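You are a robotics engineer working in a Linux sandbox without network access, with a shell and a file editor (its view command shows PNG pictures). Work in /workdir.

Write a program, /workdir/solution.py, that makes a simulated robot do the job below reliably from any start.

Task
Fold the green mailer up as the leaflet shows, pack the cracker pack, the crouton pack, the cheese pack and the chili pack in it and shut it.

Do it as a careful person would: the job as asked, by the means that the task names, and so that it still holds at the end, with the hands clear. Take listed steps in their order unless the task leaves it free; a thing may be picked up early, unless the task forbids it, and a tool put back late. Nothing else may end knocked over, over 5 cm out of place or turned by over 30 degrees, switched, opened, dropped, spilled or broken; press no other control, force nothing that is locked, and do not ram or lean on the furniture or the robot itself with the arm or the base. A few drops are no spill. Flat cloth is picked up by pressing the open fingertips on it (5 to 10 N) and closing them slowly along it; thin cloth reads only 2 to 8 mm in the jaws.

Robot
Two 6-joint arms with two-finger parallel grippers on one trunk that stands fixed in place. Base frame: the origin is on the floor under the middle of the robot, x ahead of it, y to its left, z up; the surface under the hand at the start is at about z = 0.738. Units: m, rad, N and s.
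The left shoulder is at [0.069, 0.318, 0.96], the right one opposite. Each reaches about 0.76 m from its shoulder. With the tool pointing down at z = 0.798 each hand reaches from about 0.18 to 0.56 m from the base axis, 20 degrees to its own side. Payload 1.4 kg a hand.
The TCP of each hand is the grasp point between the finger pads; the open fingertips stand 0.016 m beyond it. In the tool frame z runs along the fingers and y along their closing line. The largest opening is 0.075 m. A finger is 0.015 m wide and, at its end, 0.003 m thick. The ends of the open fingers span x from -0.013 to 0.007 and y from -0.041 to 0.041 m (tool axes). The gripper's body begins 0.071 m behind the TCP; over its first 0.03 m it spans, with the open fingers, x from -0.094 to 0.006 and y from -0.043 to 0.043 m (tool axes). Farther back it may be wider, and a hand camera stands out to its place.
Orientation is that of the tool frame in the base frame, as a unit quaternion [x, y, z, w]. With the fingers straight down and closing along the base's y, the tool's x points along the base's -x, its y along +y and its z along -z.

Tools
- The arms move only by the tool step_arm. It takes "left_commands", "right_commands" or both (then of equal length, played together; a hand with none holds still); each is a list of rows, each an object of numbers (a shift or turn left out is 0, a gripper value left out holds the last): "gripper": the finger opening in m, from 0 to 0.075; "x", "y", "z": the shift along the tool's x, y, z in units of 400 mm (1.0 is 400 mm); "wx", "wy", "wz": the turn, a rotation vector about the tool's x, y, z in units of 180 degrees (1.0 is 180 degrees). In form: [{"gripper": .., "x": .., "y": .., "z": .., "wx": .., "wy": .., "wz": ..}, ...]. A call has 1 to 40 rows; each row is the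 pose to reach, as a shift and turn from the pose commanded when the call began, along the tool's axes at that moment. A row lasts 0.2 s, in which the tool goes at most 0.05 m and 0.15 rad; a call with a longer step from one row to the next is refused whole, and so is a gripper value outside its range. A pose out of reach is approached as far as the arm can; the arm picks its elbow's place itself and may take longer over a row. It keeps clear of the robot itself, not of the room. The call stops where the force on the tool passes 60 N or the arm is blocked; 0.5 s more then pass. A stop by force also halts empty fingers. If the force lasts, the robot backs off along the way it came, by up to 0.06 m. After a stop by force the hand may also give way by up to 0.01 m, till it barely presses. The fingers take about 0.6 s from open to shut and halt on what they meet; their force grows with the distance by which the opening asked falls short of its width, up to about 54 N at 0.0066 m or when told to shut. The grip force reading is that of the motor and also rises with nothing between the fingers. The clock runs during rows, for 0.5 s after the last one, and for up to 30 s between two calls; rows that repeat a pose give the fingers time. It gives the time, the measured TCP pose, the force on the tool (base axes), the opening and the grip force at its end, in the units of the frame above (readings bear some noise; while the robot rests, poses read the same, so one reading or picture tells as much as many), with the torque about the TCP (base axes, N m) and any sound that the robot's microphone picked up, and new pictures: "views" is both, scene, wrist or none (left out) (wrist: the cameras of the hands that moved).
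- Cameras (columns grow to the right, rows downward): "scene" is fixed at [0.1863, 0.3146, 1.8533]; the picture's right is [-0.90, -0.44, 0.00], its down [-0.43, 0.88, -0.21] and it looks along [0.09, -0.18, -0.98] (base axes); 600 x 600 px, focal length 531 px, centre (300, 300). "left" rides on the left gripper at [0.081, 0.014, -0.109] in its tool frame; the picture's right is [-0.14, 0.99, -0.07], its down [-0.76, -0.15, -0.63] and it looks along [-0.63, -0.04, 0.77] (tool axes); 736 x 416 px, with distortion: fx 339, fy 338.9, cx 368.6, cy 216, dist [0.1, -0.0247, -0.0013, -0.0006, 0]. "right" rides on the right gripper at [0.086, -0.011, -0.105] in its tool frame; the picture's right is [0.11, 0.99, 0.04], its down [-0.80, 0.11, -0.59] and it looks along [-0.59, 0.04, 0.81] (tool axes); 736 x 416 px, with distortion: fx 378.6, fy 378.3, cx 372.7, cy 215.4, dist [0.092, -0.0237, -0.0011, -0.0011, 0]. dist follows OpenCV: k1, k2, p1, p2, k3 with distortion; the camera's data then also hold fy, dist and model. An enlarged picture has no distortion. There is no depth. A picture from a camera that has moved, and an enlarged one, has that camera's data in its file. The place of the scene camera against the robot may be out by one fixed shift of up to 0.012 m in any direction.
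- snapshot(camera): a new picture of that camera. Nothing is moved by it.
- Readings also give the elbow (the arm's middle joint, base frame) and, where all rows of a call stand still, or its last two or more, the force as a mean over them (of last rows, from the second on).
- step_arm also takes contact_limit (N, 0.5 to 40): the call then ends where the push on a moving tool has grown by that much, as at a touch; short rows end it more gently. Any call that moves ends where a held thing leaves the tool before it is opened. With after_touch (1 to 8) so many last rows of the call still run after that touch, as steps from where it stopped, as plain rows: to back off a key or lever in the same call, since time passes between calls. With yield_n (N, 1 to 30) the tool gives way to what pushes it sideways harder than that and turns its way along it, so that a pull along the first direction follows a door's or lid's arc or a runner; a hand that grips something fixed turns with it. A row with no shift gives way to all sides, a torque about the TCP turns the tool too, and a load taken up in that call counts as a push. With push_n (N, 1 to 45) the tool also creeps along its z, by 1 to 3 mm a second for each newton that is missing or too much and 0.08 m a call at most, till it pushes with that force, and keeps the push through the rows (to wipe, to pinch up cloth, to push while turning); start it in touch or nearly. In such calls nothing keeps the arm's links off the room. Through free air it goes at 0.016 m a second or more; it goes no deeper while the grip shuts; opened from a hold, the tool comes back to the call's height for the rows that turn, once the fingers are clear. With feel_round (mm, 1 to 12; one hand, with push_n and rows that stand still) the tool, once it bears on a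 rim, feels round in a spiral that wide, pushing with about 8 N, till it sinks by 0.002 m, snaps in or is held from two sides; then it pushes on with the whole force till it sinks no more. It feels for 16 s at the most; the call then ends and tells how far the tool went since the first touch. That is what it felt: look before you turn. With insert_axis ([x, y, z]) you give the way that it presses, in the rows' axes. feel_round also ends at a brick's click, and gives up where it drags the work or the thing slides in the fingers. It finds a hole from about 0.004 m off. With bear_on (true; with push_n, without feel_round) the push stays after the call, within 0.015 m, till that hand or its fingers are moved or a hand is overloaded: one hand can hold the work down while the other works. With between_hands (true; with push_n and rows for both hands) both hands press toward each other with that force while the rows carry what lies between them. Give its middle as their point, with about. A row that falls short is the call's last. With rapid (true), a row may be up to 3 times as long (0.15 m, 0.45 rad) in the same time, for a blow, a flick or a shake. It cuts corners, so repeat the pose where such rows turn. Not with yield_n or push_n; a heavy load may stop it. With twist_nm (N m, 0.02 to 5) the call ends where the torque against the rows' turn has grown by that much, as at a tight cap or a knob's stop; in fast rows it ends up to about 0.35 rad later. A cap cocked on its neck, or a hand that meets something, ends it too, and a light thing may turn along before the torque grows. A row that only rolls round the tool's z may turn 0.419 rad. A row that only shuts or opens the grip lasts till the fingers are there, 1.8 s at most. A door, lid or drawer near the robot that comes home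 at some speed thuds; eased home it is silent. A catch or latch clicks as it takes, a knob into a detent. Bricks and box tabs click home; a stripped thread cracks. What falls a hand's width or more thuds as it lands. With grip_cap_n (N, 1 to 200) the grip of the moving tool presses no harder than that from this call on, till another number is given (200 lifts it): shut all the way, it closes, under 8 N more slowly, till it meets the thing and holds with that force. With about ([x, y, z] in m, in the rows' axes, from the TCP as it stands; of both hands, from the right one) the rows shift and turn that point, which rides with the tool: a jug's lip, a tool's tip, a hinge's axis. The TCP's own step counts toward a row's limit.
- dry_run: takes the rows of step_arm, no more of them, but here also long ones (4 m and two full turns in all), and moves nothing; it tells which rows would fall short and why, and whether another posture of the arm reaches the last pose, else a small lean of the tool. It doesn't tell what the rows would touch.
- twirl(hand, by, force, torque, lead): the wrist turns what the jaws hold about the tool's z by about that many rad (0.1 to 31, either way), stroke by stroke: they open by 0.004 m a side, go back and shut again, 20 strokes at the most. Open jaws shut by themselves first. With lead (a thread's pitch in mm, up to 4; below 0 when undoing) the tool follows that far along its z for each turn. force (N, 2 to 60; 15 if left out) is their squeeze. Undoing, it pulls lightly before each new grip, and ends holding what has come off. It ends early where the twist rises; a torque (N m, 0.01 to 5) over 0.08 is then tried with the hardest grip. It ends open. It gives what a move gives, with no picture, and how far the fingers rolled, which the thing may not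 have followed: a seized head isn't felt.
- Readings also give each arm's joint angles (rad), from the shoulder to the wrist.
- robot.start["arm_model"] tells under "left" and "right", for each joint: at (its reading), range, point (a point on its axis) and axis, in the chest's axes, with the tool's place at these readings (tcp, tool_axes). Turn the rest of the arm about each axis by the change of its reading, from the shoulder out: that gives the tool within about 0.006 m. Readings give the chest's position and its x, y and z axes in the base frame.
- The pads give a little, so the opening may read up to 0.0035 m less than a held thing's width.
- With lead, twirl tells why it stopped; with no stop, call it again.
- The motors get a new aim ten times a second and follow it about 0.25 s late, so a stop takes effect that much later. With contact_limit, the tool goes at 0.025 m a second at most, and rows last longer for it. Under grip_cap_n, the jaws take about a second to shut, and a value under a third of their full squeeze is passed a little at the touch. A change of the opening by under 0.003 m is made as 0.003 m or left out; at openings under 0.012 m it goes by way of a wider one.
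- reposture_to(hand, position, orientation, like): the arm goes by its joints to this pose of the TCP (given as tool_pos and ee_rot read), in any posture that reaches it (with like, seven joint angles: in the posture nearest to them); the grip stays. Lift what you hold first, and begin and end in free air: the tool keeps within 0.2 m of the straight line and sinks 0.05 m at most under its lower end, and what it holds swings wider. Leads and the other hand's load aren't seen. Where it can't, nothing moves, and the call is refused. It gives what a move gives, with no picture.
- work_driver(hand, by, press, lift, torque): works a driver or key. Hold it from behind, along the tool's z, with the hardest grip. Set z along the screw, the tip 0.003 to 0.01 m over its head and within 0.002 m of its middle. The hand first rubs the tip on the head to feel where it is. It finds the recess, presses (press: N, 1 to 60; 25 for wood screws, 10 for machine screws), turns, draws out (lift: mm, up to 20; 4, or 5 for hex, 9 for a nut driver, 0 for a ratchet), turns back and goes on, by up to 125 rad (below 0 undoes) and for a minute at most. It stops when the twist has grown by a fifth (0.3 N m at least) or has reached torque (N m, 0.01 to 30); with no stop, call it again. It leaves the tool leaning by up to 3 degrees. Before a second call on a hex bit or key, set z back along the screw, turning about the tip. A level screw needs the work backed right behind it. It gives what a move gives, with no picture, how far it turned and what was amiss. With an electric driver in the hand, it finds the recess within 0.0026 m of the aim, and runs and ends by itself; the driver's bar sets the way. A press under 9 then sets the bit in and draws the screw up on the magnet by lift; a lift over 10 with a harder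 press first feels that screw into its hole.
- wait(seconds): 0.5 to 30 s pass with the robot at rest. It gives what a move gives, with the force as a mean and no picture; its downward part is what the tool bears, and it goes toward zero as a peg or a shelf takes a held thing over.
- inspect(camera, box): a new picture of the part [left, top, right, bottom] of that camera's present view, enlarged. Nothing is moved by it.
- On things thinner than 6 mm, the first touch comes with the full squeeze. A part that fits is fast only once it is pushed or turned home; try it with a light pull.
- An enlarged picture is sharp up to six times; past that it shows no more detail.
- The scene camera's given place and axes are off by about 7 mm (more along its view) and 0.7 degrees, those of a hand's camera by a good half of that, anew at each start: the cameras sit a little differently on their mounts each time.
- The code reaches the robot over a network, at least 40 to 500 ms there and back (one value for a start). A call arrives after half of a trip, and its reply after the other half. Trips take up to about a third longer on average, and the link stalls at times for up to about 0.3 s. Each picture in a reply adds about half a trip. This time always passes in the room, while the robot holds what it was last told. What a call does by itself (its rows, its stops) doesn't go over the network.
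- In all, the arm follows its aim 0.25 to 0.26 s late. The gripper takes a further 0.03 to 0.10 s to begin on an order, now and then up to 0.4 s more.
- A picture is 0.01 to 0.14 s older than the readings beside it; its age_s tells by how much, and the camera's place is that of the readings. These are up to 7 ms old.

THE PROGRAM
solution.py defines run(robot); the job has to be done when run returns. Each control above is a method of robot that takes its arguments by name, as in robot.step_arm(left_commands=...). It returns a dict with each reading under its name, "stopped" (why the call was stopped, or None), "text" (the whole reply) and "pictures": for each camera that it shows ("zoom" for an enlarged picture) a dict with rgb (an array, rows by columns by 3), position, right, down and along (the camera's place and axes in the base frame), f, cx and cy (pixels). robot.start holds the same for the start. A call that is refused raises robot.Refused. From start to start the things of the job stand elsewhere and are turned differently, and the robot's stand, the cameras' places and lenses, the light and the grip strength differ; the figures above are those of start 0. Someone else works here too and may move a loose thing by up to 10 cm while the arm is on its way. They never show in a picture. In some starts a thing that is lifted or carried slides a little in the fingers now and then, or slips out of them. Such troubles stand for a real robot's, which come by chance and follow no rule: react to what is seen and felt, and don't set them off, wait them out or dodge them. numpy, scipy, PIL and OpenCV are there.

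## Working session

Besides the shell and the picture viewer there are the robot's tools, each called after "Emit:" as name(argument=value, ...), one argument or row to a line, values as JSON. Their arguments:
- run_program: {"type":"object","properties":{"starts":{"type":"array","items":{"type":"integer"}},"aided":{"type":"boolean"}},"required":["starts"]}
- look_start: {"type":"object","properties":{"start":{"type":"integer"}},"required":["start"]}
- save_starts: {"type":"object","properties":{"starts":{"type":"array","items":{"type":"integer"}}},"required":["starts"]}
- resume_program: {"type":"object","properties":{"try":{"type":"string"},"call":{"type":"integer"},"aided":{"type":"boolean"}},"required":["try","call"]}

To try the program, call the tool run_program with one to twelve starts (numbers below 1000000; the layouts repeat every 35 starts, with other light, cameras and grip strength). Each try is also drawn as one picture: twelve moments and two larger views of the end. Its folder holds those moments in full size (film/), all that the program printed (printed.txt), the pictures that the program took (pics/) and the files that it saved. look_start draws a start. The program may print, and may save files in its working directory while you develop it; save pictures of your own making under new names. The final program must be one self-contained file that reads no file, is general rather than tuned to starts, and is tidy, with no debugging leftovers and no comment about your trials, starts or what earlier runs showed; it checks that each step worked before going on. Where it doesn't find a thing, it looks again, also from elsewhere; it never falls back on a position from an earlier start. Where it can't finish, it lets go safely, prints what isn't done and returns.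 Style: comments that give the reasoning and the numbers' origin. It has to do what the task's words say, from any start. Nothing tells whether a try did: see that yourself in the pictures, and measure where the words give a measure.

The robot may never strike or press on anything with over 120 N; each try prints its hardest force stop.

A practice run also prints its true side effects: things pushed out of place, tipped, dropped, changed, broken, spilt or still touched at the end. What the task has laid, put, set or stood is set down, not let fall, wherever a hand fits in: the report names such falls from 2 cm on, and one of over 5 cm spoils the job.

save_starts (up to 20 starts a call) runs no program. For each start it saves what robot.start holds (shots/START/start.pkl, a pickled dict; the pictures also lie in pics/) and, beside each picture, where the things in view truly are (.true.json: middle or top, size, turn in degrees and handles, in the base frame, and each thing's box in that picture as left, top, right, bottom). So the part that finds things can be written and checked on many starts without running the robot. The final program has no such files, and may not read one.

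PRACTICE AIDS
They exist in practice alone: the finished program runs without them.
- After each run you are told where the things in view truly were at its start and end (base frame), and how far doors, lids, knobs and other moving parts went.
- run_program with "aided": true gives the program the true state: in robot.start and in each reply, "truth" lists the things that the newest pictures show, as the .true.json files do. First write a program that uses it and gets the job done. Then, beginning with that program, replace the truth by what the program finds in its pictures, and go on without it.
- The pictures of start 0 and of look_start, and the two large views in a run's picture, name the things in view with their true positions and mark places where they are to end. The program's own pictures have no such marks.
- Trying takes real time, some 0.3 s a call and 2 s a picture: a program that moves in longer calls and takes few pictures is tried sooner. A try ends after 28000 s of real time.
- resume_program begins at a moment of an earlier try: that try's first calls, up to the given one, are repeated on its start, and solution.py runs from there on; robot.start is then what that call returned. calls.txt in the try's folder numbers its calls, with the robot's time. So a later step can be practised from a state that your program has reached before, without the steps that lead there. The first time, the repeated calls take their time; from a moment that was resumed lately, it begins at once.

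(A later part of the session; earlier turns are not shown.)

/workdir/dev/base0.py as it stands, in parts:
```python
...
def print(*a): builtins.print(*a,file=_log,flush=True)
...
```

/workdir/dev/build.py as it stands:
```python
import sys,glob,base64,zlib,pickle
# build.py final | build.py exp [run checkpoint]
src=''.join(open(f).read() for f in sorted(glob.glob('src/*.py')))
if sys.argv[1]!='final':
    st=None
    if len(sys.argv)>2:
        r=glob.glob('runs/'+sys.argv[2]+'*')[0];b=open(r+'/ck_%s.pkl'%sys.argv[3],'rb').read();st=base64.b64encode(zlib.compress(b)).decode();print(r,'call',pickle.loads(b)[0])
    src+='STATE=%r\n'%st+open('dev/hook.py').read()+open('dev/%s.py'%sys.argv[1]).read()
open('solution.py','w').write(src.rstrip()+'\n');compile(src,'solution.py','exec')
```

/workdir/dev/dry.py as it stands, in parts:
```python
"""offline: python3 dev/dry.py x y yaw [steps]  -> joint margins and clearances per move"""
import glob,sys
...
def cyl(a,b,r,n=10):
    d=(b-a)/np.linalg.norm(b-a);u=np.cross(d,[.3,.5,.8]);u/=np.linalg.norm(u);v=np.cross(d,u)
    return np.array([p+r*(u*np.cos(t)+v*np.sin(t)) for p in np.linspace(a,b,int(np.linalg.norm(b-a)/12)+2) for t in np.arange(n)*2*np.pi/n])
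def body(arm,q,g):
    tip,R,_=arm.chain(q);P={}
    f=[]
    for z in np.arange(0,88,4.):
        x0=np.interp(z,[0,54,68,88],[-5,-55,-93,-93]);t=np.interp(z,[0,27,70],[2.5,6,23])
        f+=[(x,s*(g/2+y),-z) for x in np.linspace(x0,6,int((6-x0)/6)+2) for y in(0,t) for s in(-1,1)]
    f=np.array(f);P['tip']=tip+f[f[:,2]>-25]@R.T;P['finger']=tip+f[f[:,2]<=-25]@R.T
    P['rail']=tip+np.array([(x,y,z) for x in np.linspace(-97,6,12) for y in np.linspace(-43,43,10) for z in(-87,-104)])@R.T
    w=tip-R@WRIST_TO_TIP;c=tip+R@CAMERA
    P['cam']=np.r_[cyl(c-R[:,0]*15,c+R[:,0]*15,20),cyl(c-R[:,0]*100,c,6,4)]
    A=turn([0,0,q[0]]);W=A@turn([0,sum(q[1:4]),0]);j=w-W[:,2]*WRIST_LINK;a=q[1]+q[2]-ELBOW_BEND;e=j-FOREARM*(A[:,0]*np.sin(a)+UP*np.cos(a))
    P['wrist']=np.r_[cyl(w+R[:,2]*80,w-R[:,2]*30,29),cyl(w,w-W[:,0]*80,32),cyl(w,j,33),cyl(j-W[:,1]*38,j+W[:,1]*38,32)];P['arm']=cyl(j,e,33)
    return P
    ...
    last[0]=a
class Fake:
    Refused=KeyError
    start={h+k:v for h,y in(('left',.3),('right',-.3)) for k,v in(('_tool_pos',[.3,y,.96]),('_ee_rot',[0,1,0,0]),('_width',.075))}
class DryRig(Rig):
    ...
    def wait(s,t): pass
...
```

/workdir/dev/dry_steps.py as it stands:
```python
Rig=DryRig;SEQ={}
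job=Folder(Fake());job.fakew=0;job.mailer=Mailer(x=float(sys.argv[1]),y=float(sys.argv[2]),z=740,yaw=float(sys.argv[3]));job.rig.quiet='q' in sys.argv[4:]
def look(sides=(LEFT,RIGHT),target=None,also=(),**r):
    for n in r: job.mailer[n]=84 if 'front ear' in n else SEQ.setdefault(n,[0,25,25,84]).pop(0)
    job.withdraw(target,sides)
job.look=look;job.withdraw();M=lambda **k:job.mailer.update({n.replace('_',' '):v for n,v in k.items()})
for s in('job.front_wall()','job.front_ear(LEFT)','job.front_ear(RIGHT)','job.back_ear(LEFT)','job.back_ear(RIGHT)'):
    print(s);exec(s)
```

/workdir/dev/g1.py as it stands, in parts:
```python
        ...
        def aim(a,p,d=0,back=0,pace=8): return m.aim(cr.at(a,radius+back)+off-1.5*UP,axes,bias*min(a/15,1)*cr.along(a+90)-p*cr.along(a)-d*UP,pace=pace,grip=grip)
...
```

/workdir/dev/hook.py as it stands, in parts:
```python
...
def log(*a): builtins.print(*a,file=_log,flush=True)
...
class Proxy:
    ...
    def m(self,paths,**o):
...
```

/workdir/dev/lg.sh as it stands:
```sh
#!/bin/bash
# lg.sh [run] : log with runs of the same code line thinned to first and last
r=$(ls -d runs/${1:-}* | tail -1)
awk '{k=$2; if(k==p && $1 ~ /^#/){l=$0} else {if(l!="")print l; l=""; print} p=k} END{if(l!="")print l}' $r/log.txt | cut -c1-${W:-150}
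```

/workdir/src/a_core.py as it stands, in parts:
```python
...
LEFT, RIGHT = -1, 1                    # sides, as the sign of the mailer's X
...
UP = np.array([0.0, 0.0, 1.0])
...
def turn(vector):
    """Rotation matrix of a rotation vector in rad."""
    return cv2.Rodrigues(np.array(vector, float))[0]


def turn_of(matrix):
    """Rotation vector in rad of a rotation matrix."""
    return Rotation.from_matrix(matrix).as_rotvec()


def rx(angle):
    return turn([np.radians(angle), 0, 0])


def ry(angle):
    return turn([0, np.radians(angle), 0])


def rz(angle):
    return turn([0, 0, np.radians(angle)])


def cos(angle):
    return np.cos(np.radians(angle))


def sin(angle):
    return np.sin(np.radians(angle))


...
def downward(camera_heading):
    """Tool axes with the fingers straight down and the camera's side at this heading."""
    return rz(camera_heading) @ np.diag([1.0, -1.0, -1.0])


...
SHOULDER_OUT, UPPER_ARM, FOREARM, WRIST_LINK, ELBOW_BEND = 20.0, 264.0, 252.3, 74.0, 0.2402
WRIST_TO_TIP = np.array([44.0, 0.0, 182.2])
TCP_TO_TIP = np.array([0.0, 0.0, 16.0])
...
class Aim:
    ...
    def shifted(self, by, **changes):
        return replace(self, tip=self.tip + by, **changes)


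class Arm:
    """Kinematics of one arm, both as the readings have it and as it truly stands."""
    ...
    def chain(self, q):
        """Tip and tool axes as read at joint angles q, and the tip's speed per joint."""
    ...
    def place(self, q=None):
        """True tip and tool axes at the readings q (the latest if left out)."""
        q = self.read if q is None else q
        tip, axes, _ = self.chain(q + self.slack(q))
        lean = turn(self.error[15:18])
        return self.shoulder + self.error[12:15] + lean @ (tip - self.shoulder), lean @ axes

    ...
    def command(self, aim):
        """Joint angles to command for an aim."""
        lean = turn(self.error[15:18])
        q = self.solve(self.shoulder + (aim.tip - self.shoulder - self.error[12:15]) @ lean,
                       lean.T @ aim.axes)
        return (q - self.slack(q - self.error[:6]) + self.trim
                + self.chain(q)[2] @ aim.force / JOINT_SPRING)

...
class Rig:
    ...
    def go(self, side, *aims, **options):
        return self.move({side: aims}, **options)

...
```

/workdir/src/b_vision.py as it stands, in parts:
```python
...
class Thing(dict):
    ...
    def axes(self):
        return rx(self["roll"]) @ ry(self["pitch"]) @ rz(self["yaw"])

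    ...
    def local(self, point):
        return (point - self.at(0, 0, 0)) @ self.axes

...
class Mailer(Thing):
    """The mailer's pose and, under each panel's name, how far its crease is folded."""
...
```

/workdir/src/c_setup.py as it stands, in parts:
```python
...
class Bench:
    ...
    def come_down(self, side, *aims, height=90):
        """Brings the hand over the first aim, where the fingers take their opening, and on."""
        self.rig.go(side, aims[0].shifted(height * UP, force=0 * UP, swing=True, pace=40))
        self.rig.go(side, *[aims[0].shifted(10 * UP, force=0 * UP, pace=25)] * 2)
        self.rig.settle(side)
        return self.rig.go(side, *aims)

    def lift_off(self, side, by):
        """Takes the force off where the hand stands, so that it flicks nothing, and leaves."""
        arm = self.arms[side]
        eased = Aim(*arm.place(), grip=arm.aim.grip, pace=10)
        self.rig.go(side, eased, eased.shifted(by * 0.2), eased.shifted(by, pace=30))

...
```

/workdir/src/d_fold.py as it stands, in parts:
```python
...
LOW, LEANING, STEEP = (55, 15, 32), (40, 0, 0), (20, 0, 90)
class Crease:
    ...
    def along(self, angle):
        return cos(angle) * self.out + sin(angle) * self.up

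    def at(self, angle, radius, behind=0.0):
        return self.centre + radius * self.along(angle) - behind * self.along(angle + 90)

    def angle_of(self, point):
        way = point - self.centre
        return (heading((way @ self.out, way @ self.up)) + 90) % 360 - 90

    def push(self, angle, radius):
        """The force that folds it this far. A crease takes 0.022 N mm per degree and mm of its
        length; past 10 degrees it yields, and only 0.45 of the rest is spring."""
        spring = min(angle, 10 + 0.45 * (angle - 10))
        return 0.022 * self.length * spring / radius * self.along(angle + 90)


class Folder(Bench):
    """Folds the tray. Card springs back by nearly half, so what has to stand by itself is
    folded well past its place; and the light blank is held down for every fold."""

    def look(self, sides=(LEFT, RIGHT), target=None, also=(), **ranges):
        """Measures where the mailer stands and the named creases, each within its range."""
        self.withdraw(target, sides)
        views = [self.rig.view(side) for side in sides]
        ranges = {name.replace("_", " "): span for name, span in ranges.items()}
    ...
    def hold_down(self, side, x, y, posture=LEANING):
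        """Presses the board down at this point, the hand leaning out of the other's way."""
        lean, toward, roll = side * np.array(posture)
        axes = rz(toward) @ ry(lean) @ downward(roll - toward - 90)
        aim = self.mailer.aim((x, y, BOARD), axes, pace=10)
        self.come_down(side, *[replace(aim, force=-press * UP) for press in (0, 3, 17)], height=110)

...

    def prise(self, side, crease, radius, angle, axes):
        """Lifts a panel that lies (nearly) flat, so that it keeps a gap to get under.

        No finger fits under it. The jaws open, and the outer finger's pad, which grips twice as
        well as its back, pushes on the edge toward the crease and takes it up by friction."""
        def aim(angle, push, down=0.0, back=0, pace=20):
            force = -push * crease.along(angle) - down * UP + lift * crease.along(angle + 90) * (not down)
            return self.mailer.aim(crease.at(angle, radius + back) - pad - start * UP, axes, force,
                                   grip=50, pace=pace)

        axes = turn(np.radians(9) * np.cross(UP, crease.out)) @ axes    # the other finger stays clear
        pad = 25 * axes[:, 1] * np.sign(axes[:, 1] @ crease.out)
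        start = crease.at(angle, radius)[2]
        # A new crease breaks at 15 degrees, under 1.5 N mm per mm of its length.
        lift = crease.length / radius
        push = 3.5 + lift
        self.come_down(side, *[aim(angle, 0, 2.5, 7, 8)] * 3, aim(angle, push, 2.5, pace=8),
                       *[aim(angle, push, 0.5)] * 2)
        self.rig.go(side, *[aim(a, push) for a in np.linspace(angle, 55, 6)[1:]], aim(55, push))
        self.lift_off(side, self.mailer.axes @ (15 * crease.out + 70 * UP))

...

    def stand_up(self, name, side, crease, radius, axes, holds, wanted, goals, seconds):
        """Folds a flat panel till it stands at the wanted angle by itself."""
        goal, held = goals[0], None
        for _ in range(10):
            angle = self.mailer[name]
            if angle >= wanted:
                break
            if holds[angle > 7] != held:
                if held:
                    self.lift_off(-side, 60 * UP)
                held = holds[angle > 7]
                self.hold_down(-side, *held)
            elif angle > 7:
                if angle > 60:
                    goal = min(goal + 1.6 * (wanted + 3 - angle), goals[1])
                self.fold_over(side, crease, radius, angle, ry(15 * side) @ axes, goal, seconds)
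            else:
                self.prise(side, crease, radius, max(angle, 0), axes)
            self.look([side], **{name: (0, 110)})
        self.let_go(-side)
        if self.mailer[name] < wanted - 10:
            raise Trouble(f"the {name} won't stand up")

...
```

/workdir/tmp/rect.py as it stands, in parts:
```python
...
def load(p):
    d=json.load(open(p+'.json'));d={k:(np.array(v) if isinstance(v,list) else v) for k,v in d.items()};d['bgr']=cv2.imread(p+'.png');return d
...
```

Emit:
resume_program(
  try="018_start8",
  call=127,
  aided=true,
)

```text
start 8: the program ran to its end; ended at 310 s after 50 calls; force stops 0; side effects: tb box is still touched; picture: runs/028_start8/film.png
truly, at the start (base frame, m): green mailer middle [0.374, 0.178, 0.75], turned -50.0 degrees; cracker pack middle [0.361, -0.101, 0.757], turned 89.0 degrees; green mailer inside top [0.377, 0.18, 0.751], turned -50.0 degrees; crouton pack middle [0.461, 0.555, 0.757], turned -126.0 degrees; cheese pack middle [0.566, 0.522, 0.757], turned -176.0 degrees; chili pack middle [0.421, -0.282, 0.757], turned 89.0 degrees; green mailer left outer wall middle [0.287, 0.281, 0.75], turned to 0.0 degrees (shut 90.0, open 0.0); green mailer left wall top middle [0.265, 0.308, 0.75], turned to 0.0 degrees (shut 90.0, open 0.0); green mailer left front ear middle [0.219, 0.216, 0.75], turned to -0.0 degrees (shut 90.0, open 0.0); green mailer left inner wall middle [0.243, 0.334, 0.75], turned to 0.0 degrees (shut 90.0, open 0.0); green mailer left back ear middle [0.363, 0.337, 0.75], turned to 0.0 degrees (shut 90.0, open 0.0); green mailer front wall middle [0.301, 0.116, 0.75], turned to 0.0 degrees (shut 90.0, open 0.0); green mailer right front ear middle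 [0.384, 0.019, 0.75], turned to -0.0 degrees (shut 90.0, open 0.0); green mailer back wall middle [0.447, 0.239, 0.75], turned to -0.0 degrees (shut 90.0, open 0.0); green mailer left lid wing middle [0.446, 0.389, 0.75], turned to 0.0 degrees (shut 90.0, open 0.0); green mailer right outer wall middle [0.461, 0.074, 0.75], turned to 0.0 degrees (shut 90.0, open 0.0)
truly, at the end (base frame, m): green mailer middle [0.366, 0.004, 0.75], turned -86.0 degrees; cracker pack middle [0.42, -0.402, 0.757], turned -13.0 degrees; green mailer inside top [0.37, 0.004, 0.751], turned -86.0 degrees; crouton pack middle [0.461, 0.555, 0.757], turned -126.0 degrees; cheese pack middle [0.566, 0.522, 0.757], turned -176.0 degrees; chili pack middle [0.494, -0.327, 0.757], turned 176.0 degrees; green mailer front wall middle [0.271, -0.002, 0.754], turned to 7.4 degrees (shut 90.0, open 0.0); green mailer back wall middle [0.461, 0.01, 0.75], turned to 0.0 degrees (shut 90.0, open 0.0); green mailer right outer wall middle [0.375, -0.131, 0.75], turned to 0.0 degrees (shut 90.0, open 0.0); green mailer left front ear middle [0.264, 0.126, 0.754], turned to 0.0 degrees (shut 90.0, open 0.0); green mailer right front ear middle [0.28, -0.13, 0.754], turned to 0.0 degrees (shut 90.0, open 0.0); green mailer left outer wall middle [0.357, 0.139, 0.75], turned to 0.0 degrees (shut 90.0, open 0.0); green mailer right back ear middle [0.468, -0.118, 0.75], turned to 0.0 degrees (shut 90.0, open 0.0); green mailer right wall top middle [0.377, -0.165, 0.75], turned to -0.0 degrees (shut 90.0, open 0.0); green mailer left back ear middle [0.452, 0.139, 0.75], turned to 0.0 degrees (shut 90.0, open 0.0); green mailer left wall top middle [0.355, 0.174, 0.75], turned to -0.0 degrees (shut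 90.0, open 0.0)
truly, parts that move: green mailer left outer wall turns from 90 (shut) to 0 (open) degrees: 0 at the start, 0 to 0 on the way, 0 at the end; green mailer left wall top turns from 90 (shut) to 0 (open) degrees: 0 at the start, 0 to 0 on the way, -0 at the end; green mailer left front ear turns from 90 (shut) to 0 (open) degrees: -0 at the start, -0 to -0 on the way, 0 at the end; green mailer left inner wall turns from 90 (shut) to 0 (open) degrees: 0 at the start, 0 to 0 on the way, -0 at the end; green mailer left back ear turns from 90 (shut) to 0 (open) degrees: 0 at the start, 0 to 0 on the way, 0 at the end; green mailer front wall turns from 90 (shut) to 0 (open) degrees: 0 at the start, 0 to 26.6 on the way, 7.4 at the end; green mailer right front ear turns from 90 (shut) to 0 (open) degrees: -0 at the start, -0 to -0 on the way, 0 at the end; green mailer back wall turns from 90 (shut) to 0 (open) degrees: -0 at the start, -0 to -0 on the way, 0 at the end
```

```bash
cd /workdir && W=250 dev/lg.sh
```

```text
   > 136 left hand out of reach, approached as far as the arm can: row 6 (row 6: the arm would meet the other arm; short by 0.008 m and 0.0
   > 147 left hand out of reach, approached as far as the arm can: row 4 (row 4: the arm would meet the other arm; short by 0.006 m and 0.0
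fw (50, 9, 7, 2.5, 3) (72 -1|-0.6 -4.4) (59 1|-6.4 -3.6) (58 2|-6.3 -1.3)2 (58 6|-6.4 -0.5)5 (58 10|-6.6 -0.4)9 (57 14|-6.7 0.8)12 (56 17|-6.6 1.3)15 (23 38|-1.8 -1.2)0 rest 0.0
   > 148 left hand out of reach, approached as far as the arm can: row 1 (row 1: the arm would meet the other arm; short by 0.041 m and 0.1
fw (50, 20, 7, 2.5, 3) (71 -0|-0.7 -3.8) (60 1|-7.1 -4.0) (59 3|-6.5 -0.5)1 (59 7|-7.0 -0.7)5 (59 10|-6.5 1.3)8 (58 14|-7.0 0.9)12 (33 29|-0.9 2.3)0 rest 0.0
   > 165 left hand out of reach, approached as far as the arm can: row 6 (row 6: the arm would meet the other arm; short by 0.026 m and 0.0
   > 177 left hand out of reach, approached as far as the arm can: row 10 (row 10: the arm would meet the other arm; short by 0.011 m and 0
fw (70, 4, 7, 2.5, 3) (69 -1|0.0 -2.8) (60 -0|-6.6 -3.1) (59 1|-6.5 -0.3)1 (60 4|-6.6 0.7)4 (59 8|-6.7 1.2)7 (58 12|-6.9 2.1)10 (57 15|-7.0 2.7)14 (56 19|-7.2 2.9)18 (53 27|-7.5 1.8)27 rest 7.4
real 89 cpu 1
```

```bash
cd /workdir
sed -n '132,137p;163,166p;176,178p' runs/028*/calls.txt | tr '\n' ';'; cat > tmp/t9.py <<'E'
import sys
s=open('dev/dry.py').read();exec(s[:s.index('class Fake')])
A={s:Arm(s) for s in(-1,1)};m=Mailer(x=367,y=2,z=752,yaw=-87)
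def D(l,r):
    B=[body(A[s],A[s].command(a),0) for s,a in((-1,l),(1,r))]
    return {a+b:round(cKDTree(B[0][a]).query(B[1][b])[0].min()) for a in('wrist','arm') for b in('wrist','arm')}
for F in((0,0,-17),(0,-2,-26)):
  h=m.aim((0,-5,3),rz(15)@ry(55)@downward(-73),F)
  for z in(90,45,10): print(F,z,D(m.aim((-25,-108,4+z),rx(9)@downward(180)),h))
  t,R,_=A[1].chain(A[1].command(h));print(m.local(t),m.local(t-R@WRIST_TO_TIP),np.degrees(A[1].command(h)))
E
python3 tmp/t9.py
```

```text
132 257.2 s step_arm;133 258.8 s step_arm;134 259.8 s step_arm;135 259.9 s snapshot;136 262.0 s step_arm;137 263.6 s step_arm;163 293.1 s step_arm;164 293.2 s snapshot;165 295.2 s step_arm;166 297.0 s step_arm;176 307.4 s step_arm;177 310.1 s step_arm;(0, 0, -17) 90 {'wristwrist': 133, 'wristarm': 67, 'armwrist': 233, 'armarm': 140}
(0, 0, -17) 45 {'wristwrist': 106, 'wristarm': 69, 'armwrist': 209, 'armarm': 133}
(0, 0, -17) 10 {'wristwrist': 95, 'wristarm': 74, 'armwrist': 190, 'armarm': 131}
[ 39. -19. -67.] [133.  56.  77.] [ 25.  58.  97.  21. -41.  -8.]
(0, -2, -26) 90 {'wristwrist': 138, 'wristarm': 64, 'armwrist': 244, 'armarm': 141}
(0, -2, -26) 45 {'wristwrist': 112, 'wristarm': 66, 'armwrist': 217, 'armarm': 131}
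(0, -2, -26) 10 {'wristwrist': 93, 'wristarm': 69, 'armwrist': 197, 'armarm': 129}
[ 65. -44. -99.] [137.  39.  53.] [ 25.  61.  98.  23. -35. -10.]
```

```bash
cd /workdir && cat > dev/g1.py <<'E'
def main(job):
    job.hold_down(RIGHT,0,-5,LOW);job.rig.go(RIGHT,replace(job.arms[RIGHT].aim,force=-26*UP+job.mailer.axes@(0,-2,0)))
    out=[];m=job.mailer;a=job.arms[LEFT];b=job.arms[RIGHT]
    def dry(Q,par,g):
        start,frame=a.sent
        C=[dict(zip(("x","y","z","wx","wy","wz","gripper"),map(float,(*(t-R@TCP_TO_TIP-start)@frame/400,*turn_of(frame.T@R)/np.pi,g/1000)))) for t,R,_ in map(a.chain,Q)]
        r=PX.dry_run(left_commands=C);out.append((Q,r['text'],par))
    T=m.aim((-25,-108,94),rx(9)@downward(180),grip=50,swing=True,pace=40)
    dry(np.linspace(a.command(a.aim),a.command(T),30),'swing',50)
    job.rig.go(LEFT,T);log(PX.last['text'][:600]);log(m.local(a.place()[0]));out.append(([a.read],'row 1: the arm would meet the other','stop'))
    for g in(75,0):
      job.rig.go(LEFT,m.aim((-160,-60,90),rx(9)@downward(180),grip=g,swing=True));job.rig.wait(1)
      for Y in(-110,-60):
        for Z in(10,60,110,160): dry([a.command(m.aim((X,Y,Z),rx(9)@downward(180))) for X in np.linspace(-150,84,40)],(g,Y,Z),g)
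    pickle.dump((out,b.command(b.aim),b.read),open('dry.pkl','wb'))
E
python3 dev/build.py g1 018 laid; cat > tmp/t5.py <<'E'
import pickle,re,sys
s=open('dev/dry.py').read();exec(s[:s.index('class Fake')])
o,qc,qa=pickle.load(open('runs/029_start8/dry.pkl','rb'));A={s:Arm(s) for s in(-1,1)}
for Q,t,par in o:
    m=re.search(r'row (\d+): the arm would meet the other',t);k=int(m.group(1))-1 if m else len(Q)-1;r=[]
    for q in(qc,qa):
        B=[body(A[-1],Q[k],0),body(A[1],q,0)];r.append(sorted((round(cKDTree(B[0][a]).query(B[1][b])[0].min()),a+'-'+b) for a in B[0] for b in B[1])[:2])
    print(par,k if m else t[:20],*r)
E
```

```text
runs/018_start8 call 127
```

Emit:
resume_program(
  try="018_start8",
  call=127,
)

```text
start 8: the program ran to its end; ended at 268 s after 27 calls; force stops 0; side effects: tb box is still touched; picture: runs/029_start8/film.png
truly, at the start (base frame, m): green mailer middle [0.374, 0.178, 0.75], turned -50.0 degrees; cracker pack middle [0.361, -0.101, 0.757], turned 89.0 degrees; green mailer inside top [0.377, 0.18, 0.751], turned -50.0 degrees; crouton pack middle [0.461, 0.555, 0.757], turned -126.0 degrees; cheese pack middle [0.566, 0.522, 0.757], turned -176.0 degrees; chili pack middle [0.421, -0.282, 0.757], turned 89.0 degrees; green mailer left outer wall middle [0.287, 0.281, 0.75], turned to 0.0 degrees (shut 90.0, open 0.0); green mailer left wall top middle [0.265, 0.308, 0.75], turned to 0.0 degrees (shut 90.0, open 0.0); green mailer left front ear middle [0.219, 0.216, 0.75], turned to -0.0 degrees (shut 90.0, open 0.0); green mailer left inner wall middle [0.243, 0.334, 0.75], turned to 0.0 degrees (shut 90.0, open 0.0); green mailer left back ear middle [0.363, 0.337, 0.75], turned to 0.0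 degrees (shut 90.0, open 0.0); green mailer front wall middle [0.301, 0.116, 0.75], turned to 0.0 degrees (shut 90.0, open 0.0); green mailer right front ear middle [0.384, 0.019, 0.75], turned to -0.0 degrees (shut 90.0, open 0.0); green mailer back wall middle [0.447, 0.239, 0.75], turned to -0.0 degrees (shut 90.0, open 0.0); green mailer left lid wing middle [0.446, 0.389, 0.75], turned to 0.0 degrees (shut 90.0, open 0.0); green mailer right outer wall middle [0.461, 0.074, 0.75], turned to 0.0 degrees (shut 90.0, open 0.0)
truly, at the end (base frame, m): green mailer middle [0.365, 0.003, 0.75], turned -86.0 degrees; cracker pack middle [0.42, -0.402, 0.757], turned -13.0 degrees; green mailer inside top [0.369, 0.004, 0.751], turned -86.0 degrees; crouton pack middle [0.461, 0.555, 0.757], turned -126.0 degrees; cheese pack middle [0.566, 0.522, 0.757], turned -176.0 degrees; chili pack middle [0.494, -0.327, 0.757], turned 176.0 degrees; green mailer front wall middle [0.27, -0.003, 0.75], turned to 0.0 degrees (shut 90.0, open 0.0); green mailer back wall middle [0.461, 0.01, 0.75], turned to 0.0 degrees (shut 90.0, open 0.0); green mailer left front ear middle [0.263, 0.125, 0.75], turned to 0.0 degrees (shut 90.0, open 0.0); green mailer right outer wall middle [0.374, -0.131, 0.75], turned to 0.0 degrees (shut 90.0, open 0.0); green mailer left wall top middle [0.354, 0.173, 0.75], turned to -0.0 degrees (shut 90.0, open 0.0); green mailer left outer wall middle [0.356, 0.138, 0.75], turned to 0.0 degrees (shut 90.0, open 0.0); green mailer left inner wall middle [0.352, 0.207, 0.75], turned to -0.0 degrees (shut 90.0, open 0.0); green mailer right front ear middle [0.28, -0.131, 0.75], turned to 0.0 degrees (shut 90.0, open 0.0); green mailer right back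 ear middle [0.468, -0.119, 0.75], turned to 0.0 degrees (shut 90.0, open 0.0); green mailer right wall top middle [0.377, -0.166, 0.75], turned to -0.0 degrees (shut 90.0, open 0.0)
truly, parts that move: green mailer left outer wall turns from 90 (shut) to 0 (open) degrees: 0 at the start, 0 to 0 on the way, 0 at the end; green mailer left wall top turns from 90 (shut) to 0 (open) degrees: 0 at the start, 0 to 0 on the way, -0 at the end; green mailer left front ear turns from 90 (shut) to 0 (open) degrees: -0 at the start, -0 to -0 on the way, 0 at the end; green mailer left inner wall turns from 90 (shut) to 0 (open) degrees: 0 at the start, 0 to 0 on the way, -0 at the end; green mailer left back ear turns from 90 (shut) to 0 (open) degrees: 0 at the start, 0 to 0 on the way, 0 at the end; green mailer front wall turns from 90 (shut) to 0 (open) degrees: 0 at the start, 0 to 0 on the way, 0 at the end; green mailer right front ear turns from 90 (shut) to 0 (open) degrees: -0 at the start, -0 to -0 on the way, 0 at the end; green mailer back wall turns from 90 (shut) to 0 (open) degrees: -0 at the start, -0 to -0 on the way, 0 at the end
```

```bash
cd /workdir && grep -v "^left_\|^right_" runs/029*/log.txt | cut -c1-400; python3 tmp/t5.py
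```

```text
   > 134 left hand out of reach, approached as far as the arm can: row 6 (row 6: the arm would meet the other arm; short by 0.008 m and 0.0
t: 259.5
left hand out of reach, approached as far as the arm can: row 6 (row 6: the arm would meet the other arm; short by 0.008 m and 0.017 rad)
[ -30.8 -107.1   99.5]
real 25 cpu 1
swing 29 [(61, 'wrist-arm'), (75, 'rail-arm')] [(63, 'wrist-arm'), (88, 'rail-arm')]
stop 0 [(66, 'wrist-arm'), (80, 'rail-arm')] [(68, 'wrist-arm'), (89, 'rail-arm')]
(75, -110, 10) 39 [(12, 'wrist-arm'), (33, 'arm-arm')] [(23, 'wrist-arm'), (24, 'finger-cam')]
(75, -110, 60) 32 [(4, 'wrist-arm'), (43, 'rail-arm')] [(17, 'wrist-arm'), (71, 'arm-arm')]
(75, -110, 110) 21 [(60, 'wrist-arm'), (74, 'rail-arm')] [(62, 'wrist-arm'), (83, 'rail-arm')]
(75, -110, 160) 20 [(65, 'wrist-arm'), (79, 'rail-arm')] [(66, 'wrist-arm'), (81, 'rail-arm')]
(75, -60, 10) 27 [(11, 'wrist-arm'), (22, 'rail-wrist')] [(20, 'wrist-arm'), (21, 'rail-rail')]
(75, -60, 60) 22 [(33, 'wrist-arm'), (44, 'rail-wrist')] [(36, 'wrist-arm'), (49, 'wrist-wrist')]
(75, -60, 110) 18 [(58, 'wrist-arm'), (72, 'rail-arm')] [(56, 'wrist-arm'), (68, 'rail-wrist')]
(75, -60, 160) 18 [(73, 'wrist-arm'), (81, 'rail-arm')] [(63, 'wrist-arm'), (73, 'rail-arm')]
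(0, -110, 10) 39 [(12, 'wrist-arm'), (33, 'arm-arm')] [(23, 'wrist-arm'), (24, 'finger-cam')]
(0, -110, 60) 32 [(4, 'wrist-arm'), (43, 'rail-arm')] [(17, 'wrist-arm'), (71, 'arm-arm')]
(0, -110, 110) 21 [(60, 'wrist-arm'), (74, 'rail-arm')] [(62, 'wrist-arm'), (83, 'rail-arm')]
(0, -110, 160) 20 [(65, 'wrist-arm'), (79, 'rail-arm')] [(66, 'wrist-arm'), (81, 'rail-arm')]
(0, -60, 10) 27 [(11, 'wrist-arm'), (22, 'rail-wrist')] [(20, 'wrist-arm'), (21, 'rail-rail')]
(0, -60, 60) 22 [(33, 'wrist-arm'), (44, 'rail-wrist')] [(36, 'wrist-arm'), (49, 'wrist-wrist')]
(0, -60, 110) 18 [(58, 'wrist-arm'), (72, 'rail-arm')] [(56, 'wrist-arm'), (68, 'rail-wrist')]
(0, -60, 160) 18 [(73, 'wrist-arm'), (81, 'rail-arm')] [(63, 'wrist-arm'), (73, 'rail-arm')]
```

```bash
cd /workdir && python3 - <<'E'
s=open('dev/dry.py').read()
s=s.replace("a=q[1]+q[2]-ELBOW_BEND;e=j-FOREARM*(","a=q[1]+q[2];e=j-245*(").replace("P['arm']=cyl(j,e,33)","P['arm']=cyl(j,e,40)")
open('dev/dry.py','w').write(s)
E
cat >> tmp/t5.py <<'E'
m=Mailer(x=367,y=2,z=752,yaw=-87)
for i in(3,4,5,8,9):
    Q,t,par=o[i];k=int(re.search(r'row (\d+): the arm would meet the other',t).group(1))-1;B=[body(A[-1],Q[k],0),body(A[1],qc,0)];d,j=cKDTree(B[0]['wrist']).query(B[1]['arm']);print(par,m.local(B[0]['wrist'][j[d.argmin()]]),m.local(B[1]['arm'][d.argmin()]),t[-75:])
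E
python3 tmp/t5.py | sed -n '3,10p;19,$p' | cut -c1-150
```

```text
(75, -110, 10) 39 [(32, 'wrist-arm'), (47, 'arm-arm')] [(24, 'finger-cam'), (33, 'tip-cam')]
(75, -110, 60) 32 [(25, 'wrist-arm'), (54, 'rail-arm')] [(40, 'wrist-arm'), (60, 'arm-arm')]
(75, -110, 110) 21 [(57, 'wrist-arm'), (73, 'rail-arm')] [(59, 'wrist-arm'), (87, 'rail-arm')]
(75, -110, 160) 20 [(62, 'wrist-arm'), (75, 'rail-arm')] [(63, 'wrist-arm'), (79, 'rail-arm')]
(75, -60, 10) 27 [(8, 'wrist-arm'), (22, 'rail-wrist')] [(21, 'rail-rail'), (24, 'finger-cam')]
(75, -60, 60) 22 [(32, 'wrist-arm'), (44, 'rail-arm')] [(36, 'wrist-arm'), (49, 'wrist-wrist')]
(75, -60, 110) 18 [(49, 'wrist-arm'), (64, 'rail-arm')] [(51, 'wrist-arm'), (68, 'rail-arm')]
(75, -60, 160) 18 [(48, 'wrist-arm'), (65, 'rail-arm')] [(49, 'wrist-arm'), (66, 'rail-arm')]
(75, -110, 60) [145. -71. 247.] [146. -46. 253.] s with the tool turned by [-0.332, -0.401, -0.052] rad about the base axes)
(75, -110, 110) [ 77. -71. 277.] [127. -44. 281.] s with the tool turned by [-0.332, -0.401, -0.052] rad about the base axes)
(75, -110, 160) [ 70. -70. 327.] [122. -38. 334.] s with the tool turned by [-0.332, -0.401, -0.052] rad about the base axes)
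(75, -60, 110) [ 82. -63. 292.] [129. -48. 292.] t by 0.006 m and 0.0 rad; no clear posture reaches the last pose from here)
(75, -60, 160) [ 81. -62. 343.] [124. -42. 345.] t by 0.008 m and 0.0 rad; no clear posture reaches the last pose from here)
```

```bash
cd /workdir && cat > tmp/t5.py <<'E'
import pickle,re,sys
s=open('dev/dry.py').read();exec(s[:s.index('class Fake')])
o,qc,qa=pickle.load(open('runs/029_start8/dry.pkl','rb'));A={s:Arm(s) for s in(-1,1)}
def seg(arm,q):
    tip,R,_=arm.chain(q);w=tip-R@WRIST_TO_TIP;P=turn([0,0,q[0]]);W=P@turn([0,sum(q[1:4]),0]);j=w-W[:,2]*WRIST_LINK;a=q[1]+q[2]-ELBOW_BEND;e=j-FOREARM*(P[:,0]*np.sin(a)+UP*np.cos(a))
    return {k:np.linspace(*v,40) for k,v in dict(F=(e,j),L=(j,w),H=(w,w+80*R[:,2]),M=(w,w-70*W[:,0])).items()}
C=[]
for Q,t,par in o[:10]: C.append((Q[int(re.search(r'row (\d+): the arm would meet the other',t).group(1))-1],qc))
for Q,t in pickle.load(open('runs/019_start8/dry.pkl','rb')):
    m=re.search(r'row (\d+): the arm would meet the other',t)
    if m and int(m.group(1))>1: k=int(m.group(1))-1;C.append((Q[-1][k],Q[1][k]))
R=[]
for l,r in C:
    a,b=seg(A[-1],l),seg(A[1],r);d={x+y:cKDTree(a[x]).query(b[y])[0].min() for x in a for y in b};K=['FF','FL','FH','FM','LL','LM','HM','MM'];R.append([min(d[k],d[k[::-1]]) for k in K])
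for k,r in zip(K,np.array(R).T): print(k,r.astype(int))
E
python3 tmp/t5.py
```

```text
FF [179 186  88 114 180 201 124 159 194 209 176 154 180 159 183 155 174 150 187 166 129 159 203 157 162 170 167 174 159]
FL [172 178  88 114 172 181 121 148 176 185 161 144 144 147 165 144 145 141 164 154 126 148 186 143 156 155 161 147 147]
FH [172 177 114 120 171 175 123 146 167 171 160 146 140 147 165 145 142 143 164 155 133 149 184 144 158 155 162 147 147]
FM [102 108  90  62 102 114  54  81 116 133 122  77  83 104 138  88  82  91 106 115  71 109 152  89 141  95 112  85  85]
LL [254 259 183 212 264 301 159 200 245 281 134 134 140 132 139 133 142 126 125 132 140 134 146 123 141 126 128 131 131]
LM [213 217 172 188 226 267 113 155 204 247 100  71  82  87  94  76  82  80  83  88  85  87 119  70 105  77  81  76  74]
HM [244 249 171 201 255 292 149 191 237 273 100  81 105  88  93  81 105  85  83  88 102  88 111  72 105  79  78  84  82]
MM [271 276 213 242 285 330 169 217 268 315  61  81 100  59  56  73  99  67  64  56 102  56  69  60  60  66  58  78  77]
```

```bash
cd /workdir && python3 - <<'E'
s=open('src/d_fold.py').read()
i=s.index('    def push(self, angle, radius):');j=s.index('class Folder')
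s=s[:i]+'''    def push(self, angle, radius, rest=0.0):
        """The force that folds it this far from where it rests. A new crease is a spring for 13
        degrees, a folded one for more; past that it yields at 1.2 N mm per mm of its length."""
        share = np.clip((angle - rest) / (13 + 0.8 * rest), 0, 1)
        return 1.2 * self.length / radius * share * self.along(angle + 90)


'''+s[j:]
s=s.replace("for press in (0, 3, 17)], height=110)","for press in (0, 3, 25)], height=110)")
i=s.index('    def prise');j=s.index('    def stand_up')
s=s[:i]+'''    def prise(self, side, crease, radius, rest, axes):
        """Lifts a panel that lies (nearly) flat, so that it keeps a gap to get under.

        No finger fits under it. The jaws open, and the outer finger's pad, which grips twice as
        well as its back, pushes on the edge toward the crease and takes it up by friction."""
        def aim(angle, push, down=0.0, back=0):
            force = crease.push(angle, radius, rest) - push * crease.along(angle) - down * UP
            return self.mailer.aim(crease.at(angle, radius + back) - pad - depth * UP, axes, force,
                                   grip=74, pace=6)

        axes = turn(np.radians(4) * np.cross(UP, crease.out)) @ axes    # the other finger just clears
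        pad = 37 * axes[:, 1] * np.sign(axes[:, 1] @ crease.out)
        depth = crease.at(rest, radius)[2]
        push = 3.5 + 1.3 * crease.length / radius
        self.come_down(side, *[aim(rest, 0, 2.5, 7)] * 3, aim(rest, push, 2.5),
                       *[aim(rest, push, 1)] * 2, height=45)
        self.rig.go(side, *[aim(a, push) for a in np.linspace(rest, 50, 12)[1:]], aim(50, push))
        self.lift_off(side, self.mailer.axes @ (15 * crease.out + (20 * side, 0, 30)))

    def fold_over(self, side, crease, radius, rest, axes, goal, seconds):
        """Pushes a panel that stands off the table over to the goal and keeps it there."""
        def under(a, back=0):
            """The fingertip hangs past the panel's edge, which rests on the finger's side."""
            tip = crease.at(a, radius) + (4 + back) * crease.out + depth * axes[:, 2]
            force = crease.push(a, radius, rest) - 4 * np.clip((45 - a) / 30, 0, 1) * crease.along(a)
            return self.mailer.aim(tip, axes, force * (not back), pace=10)

        def over(a, gain=1.0):
            return self.mailer.aim(crease.at(a, lever, 1.5 + 2.5 * sin(a)), axes,
                                   gain * crease.push(a, lever, rest), pace=8)

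        lever = radius - 16
        depth = min(crease.at(rest, radius)[2], 16)
        before = under(rest, 9 + 0.2 * rest)
        self.come_down(side, before, before, *map(under, np.arange(rest, 85, 10)),
                       *[over(a, 0.8) for a in np.linspace(95, goal, 6)], height=45)
        # The arm is a soft spring, so the force is trimmed till the fingertip is where it belongs.
        gain = 0.8
        for _ in range(2 + seconds // 2):
            reached = crease.angle_of(self.mailer.local(self.arms[side].place()[0]))
            lag = np.radians(crease.angle_of(self.mailer.local(over(goal).tip)) - reached) * lever
            gain = np.clip(gain + 0.3 * lag / np.linalg.norm(crease.push(goal, lever)), 0, 3)
            self.rig.go(side, *[over(goal, gain)] * 5)
        self.rig.go(side, *[over(a, gain * share) for a, share in ((goal - 20, 0.6), (100, 0.2))],
                    under(70, 12), under(70, 20).shifted(35 * UP, pace=30))

'''+s[j:]
s=s.replace("angle > 7","angle > 11")
open('src/d_fold.py','w').write(s)
E
python3 dev/build.py g2 018 laid
```

```text
runs/018_start8 call 127
```

Emit:
resume_program(
  try="018_start8",
  call=127,
  aided=true,
)

```text
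start 8: the program ran to its end; ended at 486 s after 111 calls; force stops 0; side effects: none; picture: runs/030_start8/film.png
truly, at the start (base frame, m): green mailer middle [0.374, 0.178, 0.75], turned -50.0 degrees; cracker pack middle [0.361, -0.101, 0.757], turned 89.0 degrees; green mailer inside top [0.377, 0.18, 0.751], turned -50.0 degrees; crouton pack middle [0.461, 0.555, 0.757], turned -126.0 degrees; cheese pack middle [0.566, 0.522, 0.757], turned -176.0 degrees; chili pack middle [0.421, -0.282, 0.757], turned 89.0 degrees; green mailer left outer wall middle [0.287, 0.281, 0.75], turned to 0.0 degrees (shut 90.0, open 0.0); green mailer left wall top middle [0.265, 0.308, 0.75], turned to 0.0 degrees (shut 90.0, open 0.0); green mailer left front ear middle [0.219, 0.216, 0.75], turned to -0.0 degrees (shut 90.0, open 0.0); green mailer left inner wall middle [0.243, 0.334, 0.75], turned to 0.0 degrees (shut 90.0, open 0.0); green mailer left back ear middle [0.363, 0.337, 0.75], turned to 0.0 degrees (shut 90.0, open 0.0); green mailer front wall middle [0.301, 0.116, 0.75], turned to 0.0 degrees (shut 90.0, open 0.0); green mailer right front ear middle [0.384, 0.019, 0.75], turned to -0.0 degrees (shut 90.0, open 0.0); green mailer back wall middle [0.447, 0.239, 0.75], turned to -0.0 degrees (shut 90.0, open 0.0); green mailer left lid wing middle [0.446, 0.389, 0.75], turned to 0.0 degrees (shut 90.0, open 0.0); green mailer right outer wall middle [0.461, 0.074, 0.75], turned to 0.0 degrees (shut 90.0, open 0.0)
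truly, at the end (base frame, m): green mailer middle [0.393, -0.004, 0.75], turned -99.0 degrees; cracker pack middle [0.42, -0.402, 0.757], turned -13.0 degrees; green mailer inside top [0.397, -0.004, 0.751], turned -99.0 degrees; crouton pack middle [0.461, 0.555, 0.757], turned -126.0 degrees; cheese pack middle [0.566, 0.522, 0.757], turned -176.0 degrees; chili pack middle [0.494, -0.327, 0.757], turned 176.0 degrees; green mailer right front ear middle [0.304, -0.12, 0.78], turned to -1.2 degrees (shut 90.0, open 0.0); green mailer left front ear middle [0.348, 0.134, 0.78], turned to 4.2 degrees (shut 90.0, open 0.0); green mailer right inner wall middle [0.36, -0.205, 0.75], turned to 0.3 degrees (shut 90.0, open 0.0); green mailer right wall top middle [0.365, -0.172, 0.75], turned to 0.3 degrees (shut 90.0, open 0.0); green mailer right outer wall middle [0.371, -0.137, 0.75], turned to 0.2 degrees (shut 90.0, open 0.0); green mailer front wall middle [0.325, 0.007, 0.781], turned to 81.5 degrees (shut 90.0, open 0.0); green mailer left wall top middle [0.42, 0.164, 0.75], turned to 0.8 degrees (shut 90.0, open 0.0); green mailer left outer wall middle [0.414, 0.129, 0.75], turned to 0.0 degrees (shut 90.0, open 0.0); green mailer left inner wall middle [0.425, 0.198, 0.751], turned to 0.3 degrees (shut 90.0, open 0.0); green mailer right back ear middle [0.465, -0.146, 0.75], turned to 0.9 degrees (shut 90.0, open 0.0)
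truly, parts that move: green mailer left outer wall turns from 90 (shut) to 0 (open) degrees: 0 at the start, -0.9 to 0.4 on the way, 0 at the end; green mailer left wall top turns from 90 (shut) to 0 (open) degrees: 0 at the start, 0 to 0.8 on the way, 0.8 at the end; green mailer left front ear turns from 90 (shut) to 0 (open) degrees: -0 at the start, -4.8 to 8.6 on the way, 4.2 at the end; green mailer left inner wall turns from 90 (shut) to 0 (open) degrees: 0 at the start, 0 to 0.4 on the way, 0.3 at the end; green mailer left back ear turns from 90 (shut) to 0 (open) degrees: 0 at the start, 0 to 0.3 on the way, 0.1 at the end; green mailer front wall turns from 90 (shut) to 0 (open) degrees: 0 at the start, 0 to 137.1 on the way, 81.5 at the end; green mailer right front ear turns from 90 (shut) to 0 (open) degrees: -0 at the start, -4.8 to -0 on the way, -1.2 at the end; green mailer back wall turns from 90 (shut) to 0 (open) degrees: -0 at the start, -0.2 to 0.7 on the way, -0 at the end
```

```bash
cd /workdir && dev/lg.sh | head -50
```

```text
 #132 hold_down:5 r tip[3 -8 -2] off[3 -3 -5] w0 F[-0.8 0.4 -25.6] d(-2 -1 1) 
LOOK 0.3s #134 t=259 est(365.9 1.9 -87.3) d(0.1 2.1 -3.1 1.3) tilt0 
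 #138 prise:14 l tip[-27 -85 2] off[-2 5 0] w75 F[0.3 6.3 1.1] d(-2 0 1) 
 #139 prise:16 l tip[-19 -26 51] off[6 41 1] w75 F[0.1 -0.9 2.9] d(-2 2 0) 
LOOK 0.2s #142 t=274 est(369.3 3.0 -87.4) d(-1.3 1.0 -3.1 0.4) tilt0 fw=0/3 
 #147 prise:14 l tip[-24 -86 2] off[1 4 0] w75 F[0.1 7.3 -3.5] d(-1 -1 0) 
 #148 prise:16 l tip[-14 -22 51] off[11 45 4] w75 F[0. 0. -0.4] d(0 3 0) 
LOOK 0.2s #151 t=290 est(373.9 2.3 -87.7) d(-1.9 0.7 -3.1 0.7) tilt0 
 #154 prise:14 l tip[-26 -86 2] off[-1 3 0] w75 F[0.1 6.8 -0.7] d(-1 -2 1) 
 #155 prise:16 l tip[-15 -28 51] off[10 39 0] w75 F[-0.3 0.8 0.4] d(-1 0 1) fw=7
LOOK 0.3s #158 t=305 est(375.5 2.1 -88.1) d(-1.5 0.9 -3.1 1.1) tilt0 fw=7/8 
 #161 prise:14 l tip[-25 -85 3] off[0 4 0] w75 F[0. 6.7 -1.2] d(-1 -1 1) fw=7
 #162 prise:16 l tip[-26 -69 34] off[-1 -2 -8] w75 F[-0.2 7.4 0.1] d(0 2 0) fw=38
LOOK 0.2s #165 t=320 est(379.4 1.5 -88.6) d(-1.4 1.5 -3.1 0.6) tilt0 fw=16/17 
 #170 hold_down:5 r tip[27 34 -1] off[2 -1 -4] w0 F[-0. 0.4 -24.7] d(0 -7 2) fw=15
LOOK 0.2s #172 t=333 est(374.3 0.1 -88.2) d(-2.3 0.9 -3.1 1.2) tilt0 fw=15/15 
 #176 fold_over:15 l tip[-20 -31 39] off[5 3 2] w0 F[-0.8 2.4 -1.6] d(-2 -1 0) fw=134
 #177 fold_over:23 l tip[-20 -31 39] off[5 4 1] w0 F[-0.7 2.1 -1.5] d(-2 -1 0) fw=134
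 #190 fold_over:23 l tip[-21 -33 39] off[4 1 2] w0 F[-0.6 1. -0.9] d(-2 -1 0) fw=133
 #191 fold_over:24 l tip[-22 -111 76] off[-1 -2 -4] w0 F[-0.5 -0.1 3. ] d(-2 -1 0) fw=79
LOOK 0.2s #193 t=371 est(377.3 -0.7 -87.7) d(-4.3 2.7 -3.1 -0.3) tilt0 fw=79/77 
 #197 fold_over:15 l tip[-21 -36 34] off[4 -4 -1] w0 F[-1.3 2.6 -0.4] d(-3 -4 -0) fw=135
 #198 fold_over:23 l tip[-21 -36 34] off[4 -4 -1] w0 F[-1. 3. -1.4] d(-3 -4 -0) fw=135 lfe=-2 rfe=-2
 #211 fold_over:23 l tip[-21 -34 33] off[4 -2 -2] w0 F[-0.9 4.2 -3.1] d(-3 -4 -0) fw=137 lfe=-5 rfe=-5
 #212 fold_over:24 l tip[-21 -111 74] off[0 -1 -6] w0 F[-0.8 -0. 3.2] d(-3 -4 -0) fw=82 lfe=-1 rfe=-1
LOOK 0.2s #214 t=408 est(376.9 -0.2 -88.0) d(-3.9 2.2 -3.1 -0.0) tilt0 fw=82/80 rfe=-1/0 
CK fw #217 t=416 est(376.9 -0.2 -88.0) d(-7.9 -0.8 -3.1 -0.0) tilt0 fw=81/80 lfe=-1/0 rfe=-1/0 
 #220 hold_down:5 r tip[33 6 -2] off[3 -4 -5] w0 F[-0.1 0.8 -24.3] d(1 -8 -0) fw=81 rbe=1 rfe=-1
 #222 front_ear:16 l tip[-144 -85 109] off[1 -2 -1] w36 F[-1.1 -0.2 1.2] d(3 3 -4) fw=82 lfe=4 rfe=-1
LOOK 0.3s #224 t=437 est(382.1 -5.9 -92.8) d(-2.1 2.9 -3.1 0.8) tilt0 fw=82/80 lfe=?/4 rfe=-1/0 
 #226 front_ear:16 l tip[-143 -84 109] off[2 -1 -1] w36 F[-0.9 -0.1 0.4] d(-2 5 -3) fw=82 lfe=4 rfe=-1
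LOOK 0.3s #228 t=451 est(389.5 -5.9 -96.0) d(-2.5 1.9 -3.1 -0.0) tilt0 fw=82/81 lfe=?/4 rfe=-1/0 
 #230 front_ear:16 l tip[-141 -84 108] off[4 -2 -2] w36 F[-2.8 -0.8 3.1] d(-2 1 -2) fw=82 lfe=4 rfe=-1
LOOK 0.3s #232 t=465 est(393.6 -6.9 -98.5) d(-2.6 2.9 -3.1 0.5) tilt0 fw=82/81 lfe=?/4 rfe=-1/0 
 #234 front_ear:16 l tip[-141 -84 110] off[4 -3 0] w36 F[-2. -0.3 2.3] d(-4 -0 -1) fw=82 lfe=4 rfe=-1
LOOK 0.4s #236 t=478 est(395.7 -5.5 -100.0) d(-1.7 2.5 -3.1 1.0) tilt0 fw=82/81 lfe=?/4 rfe=-1/0 
TROUBLE the left front ear won't stay folded in
real 279 cpu 5
```

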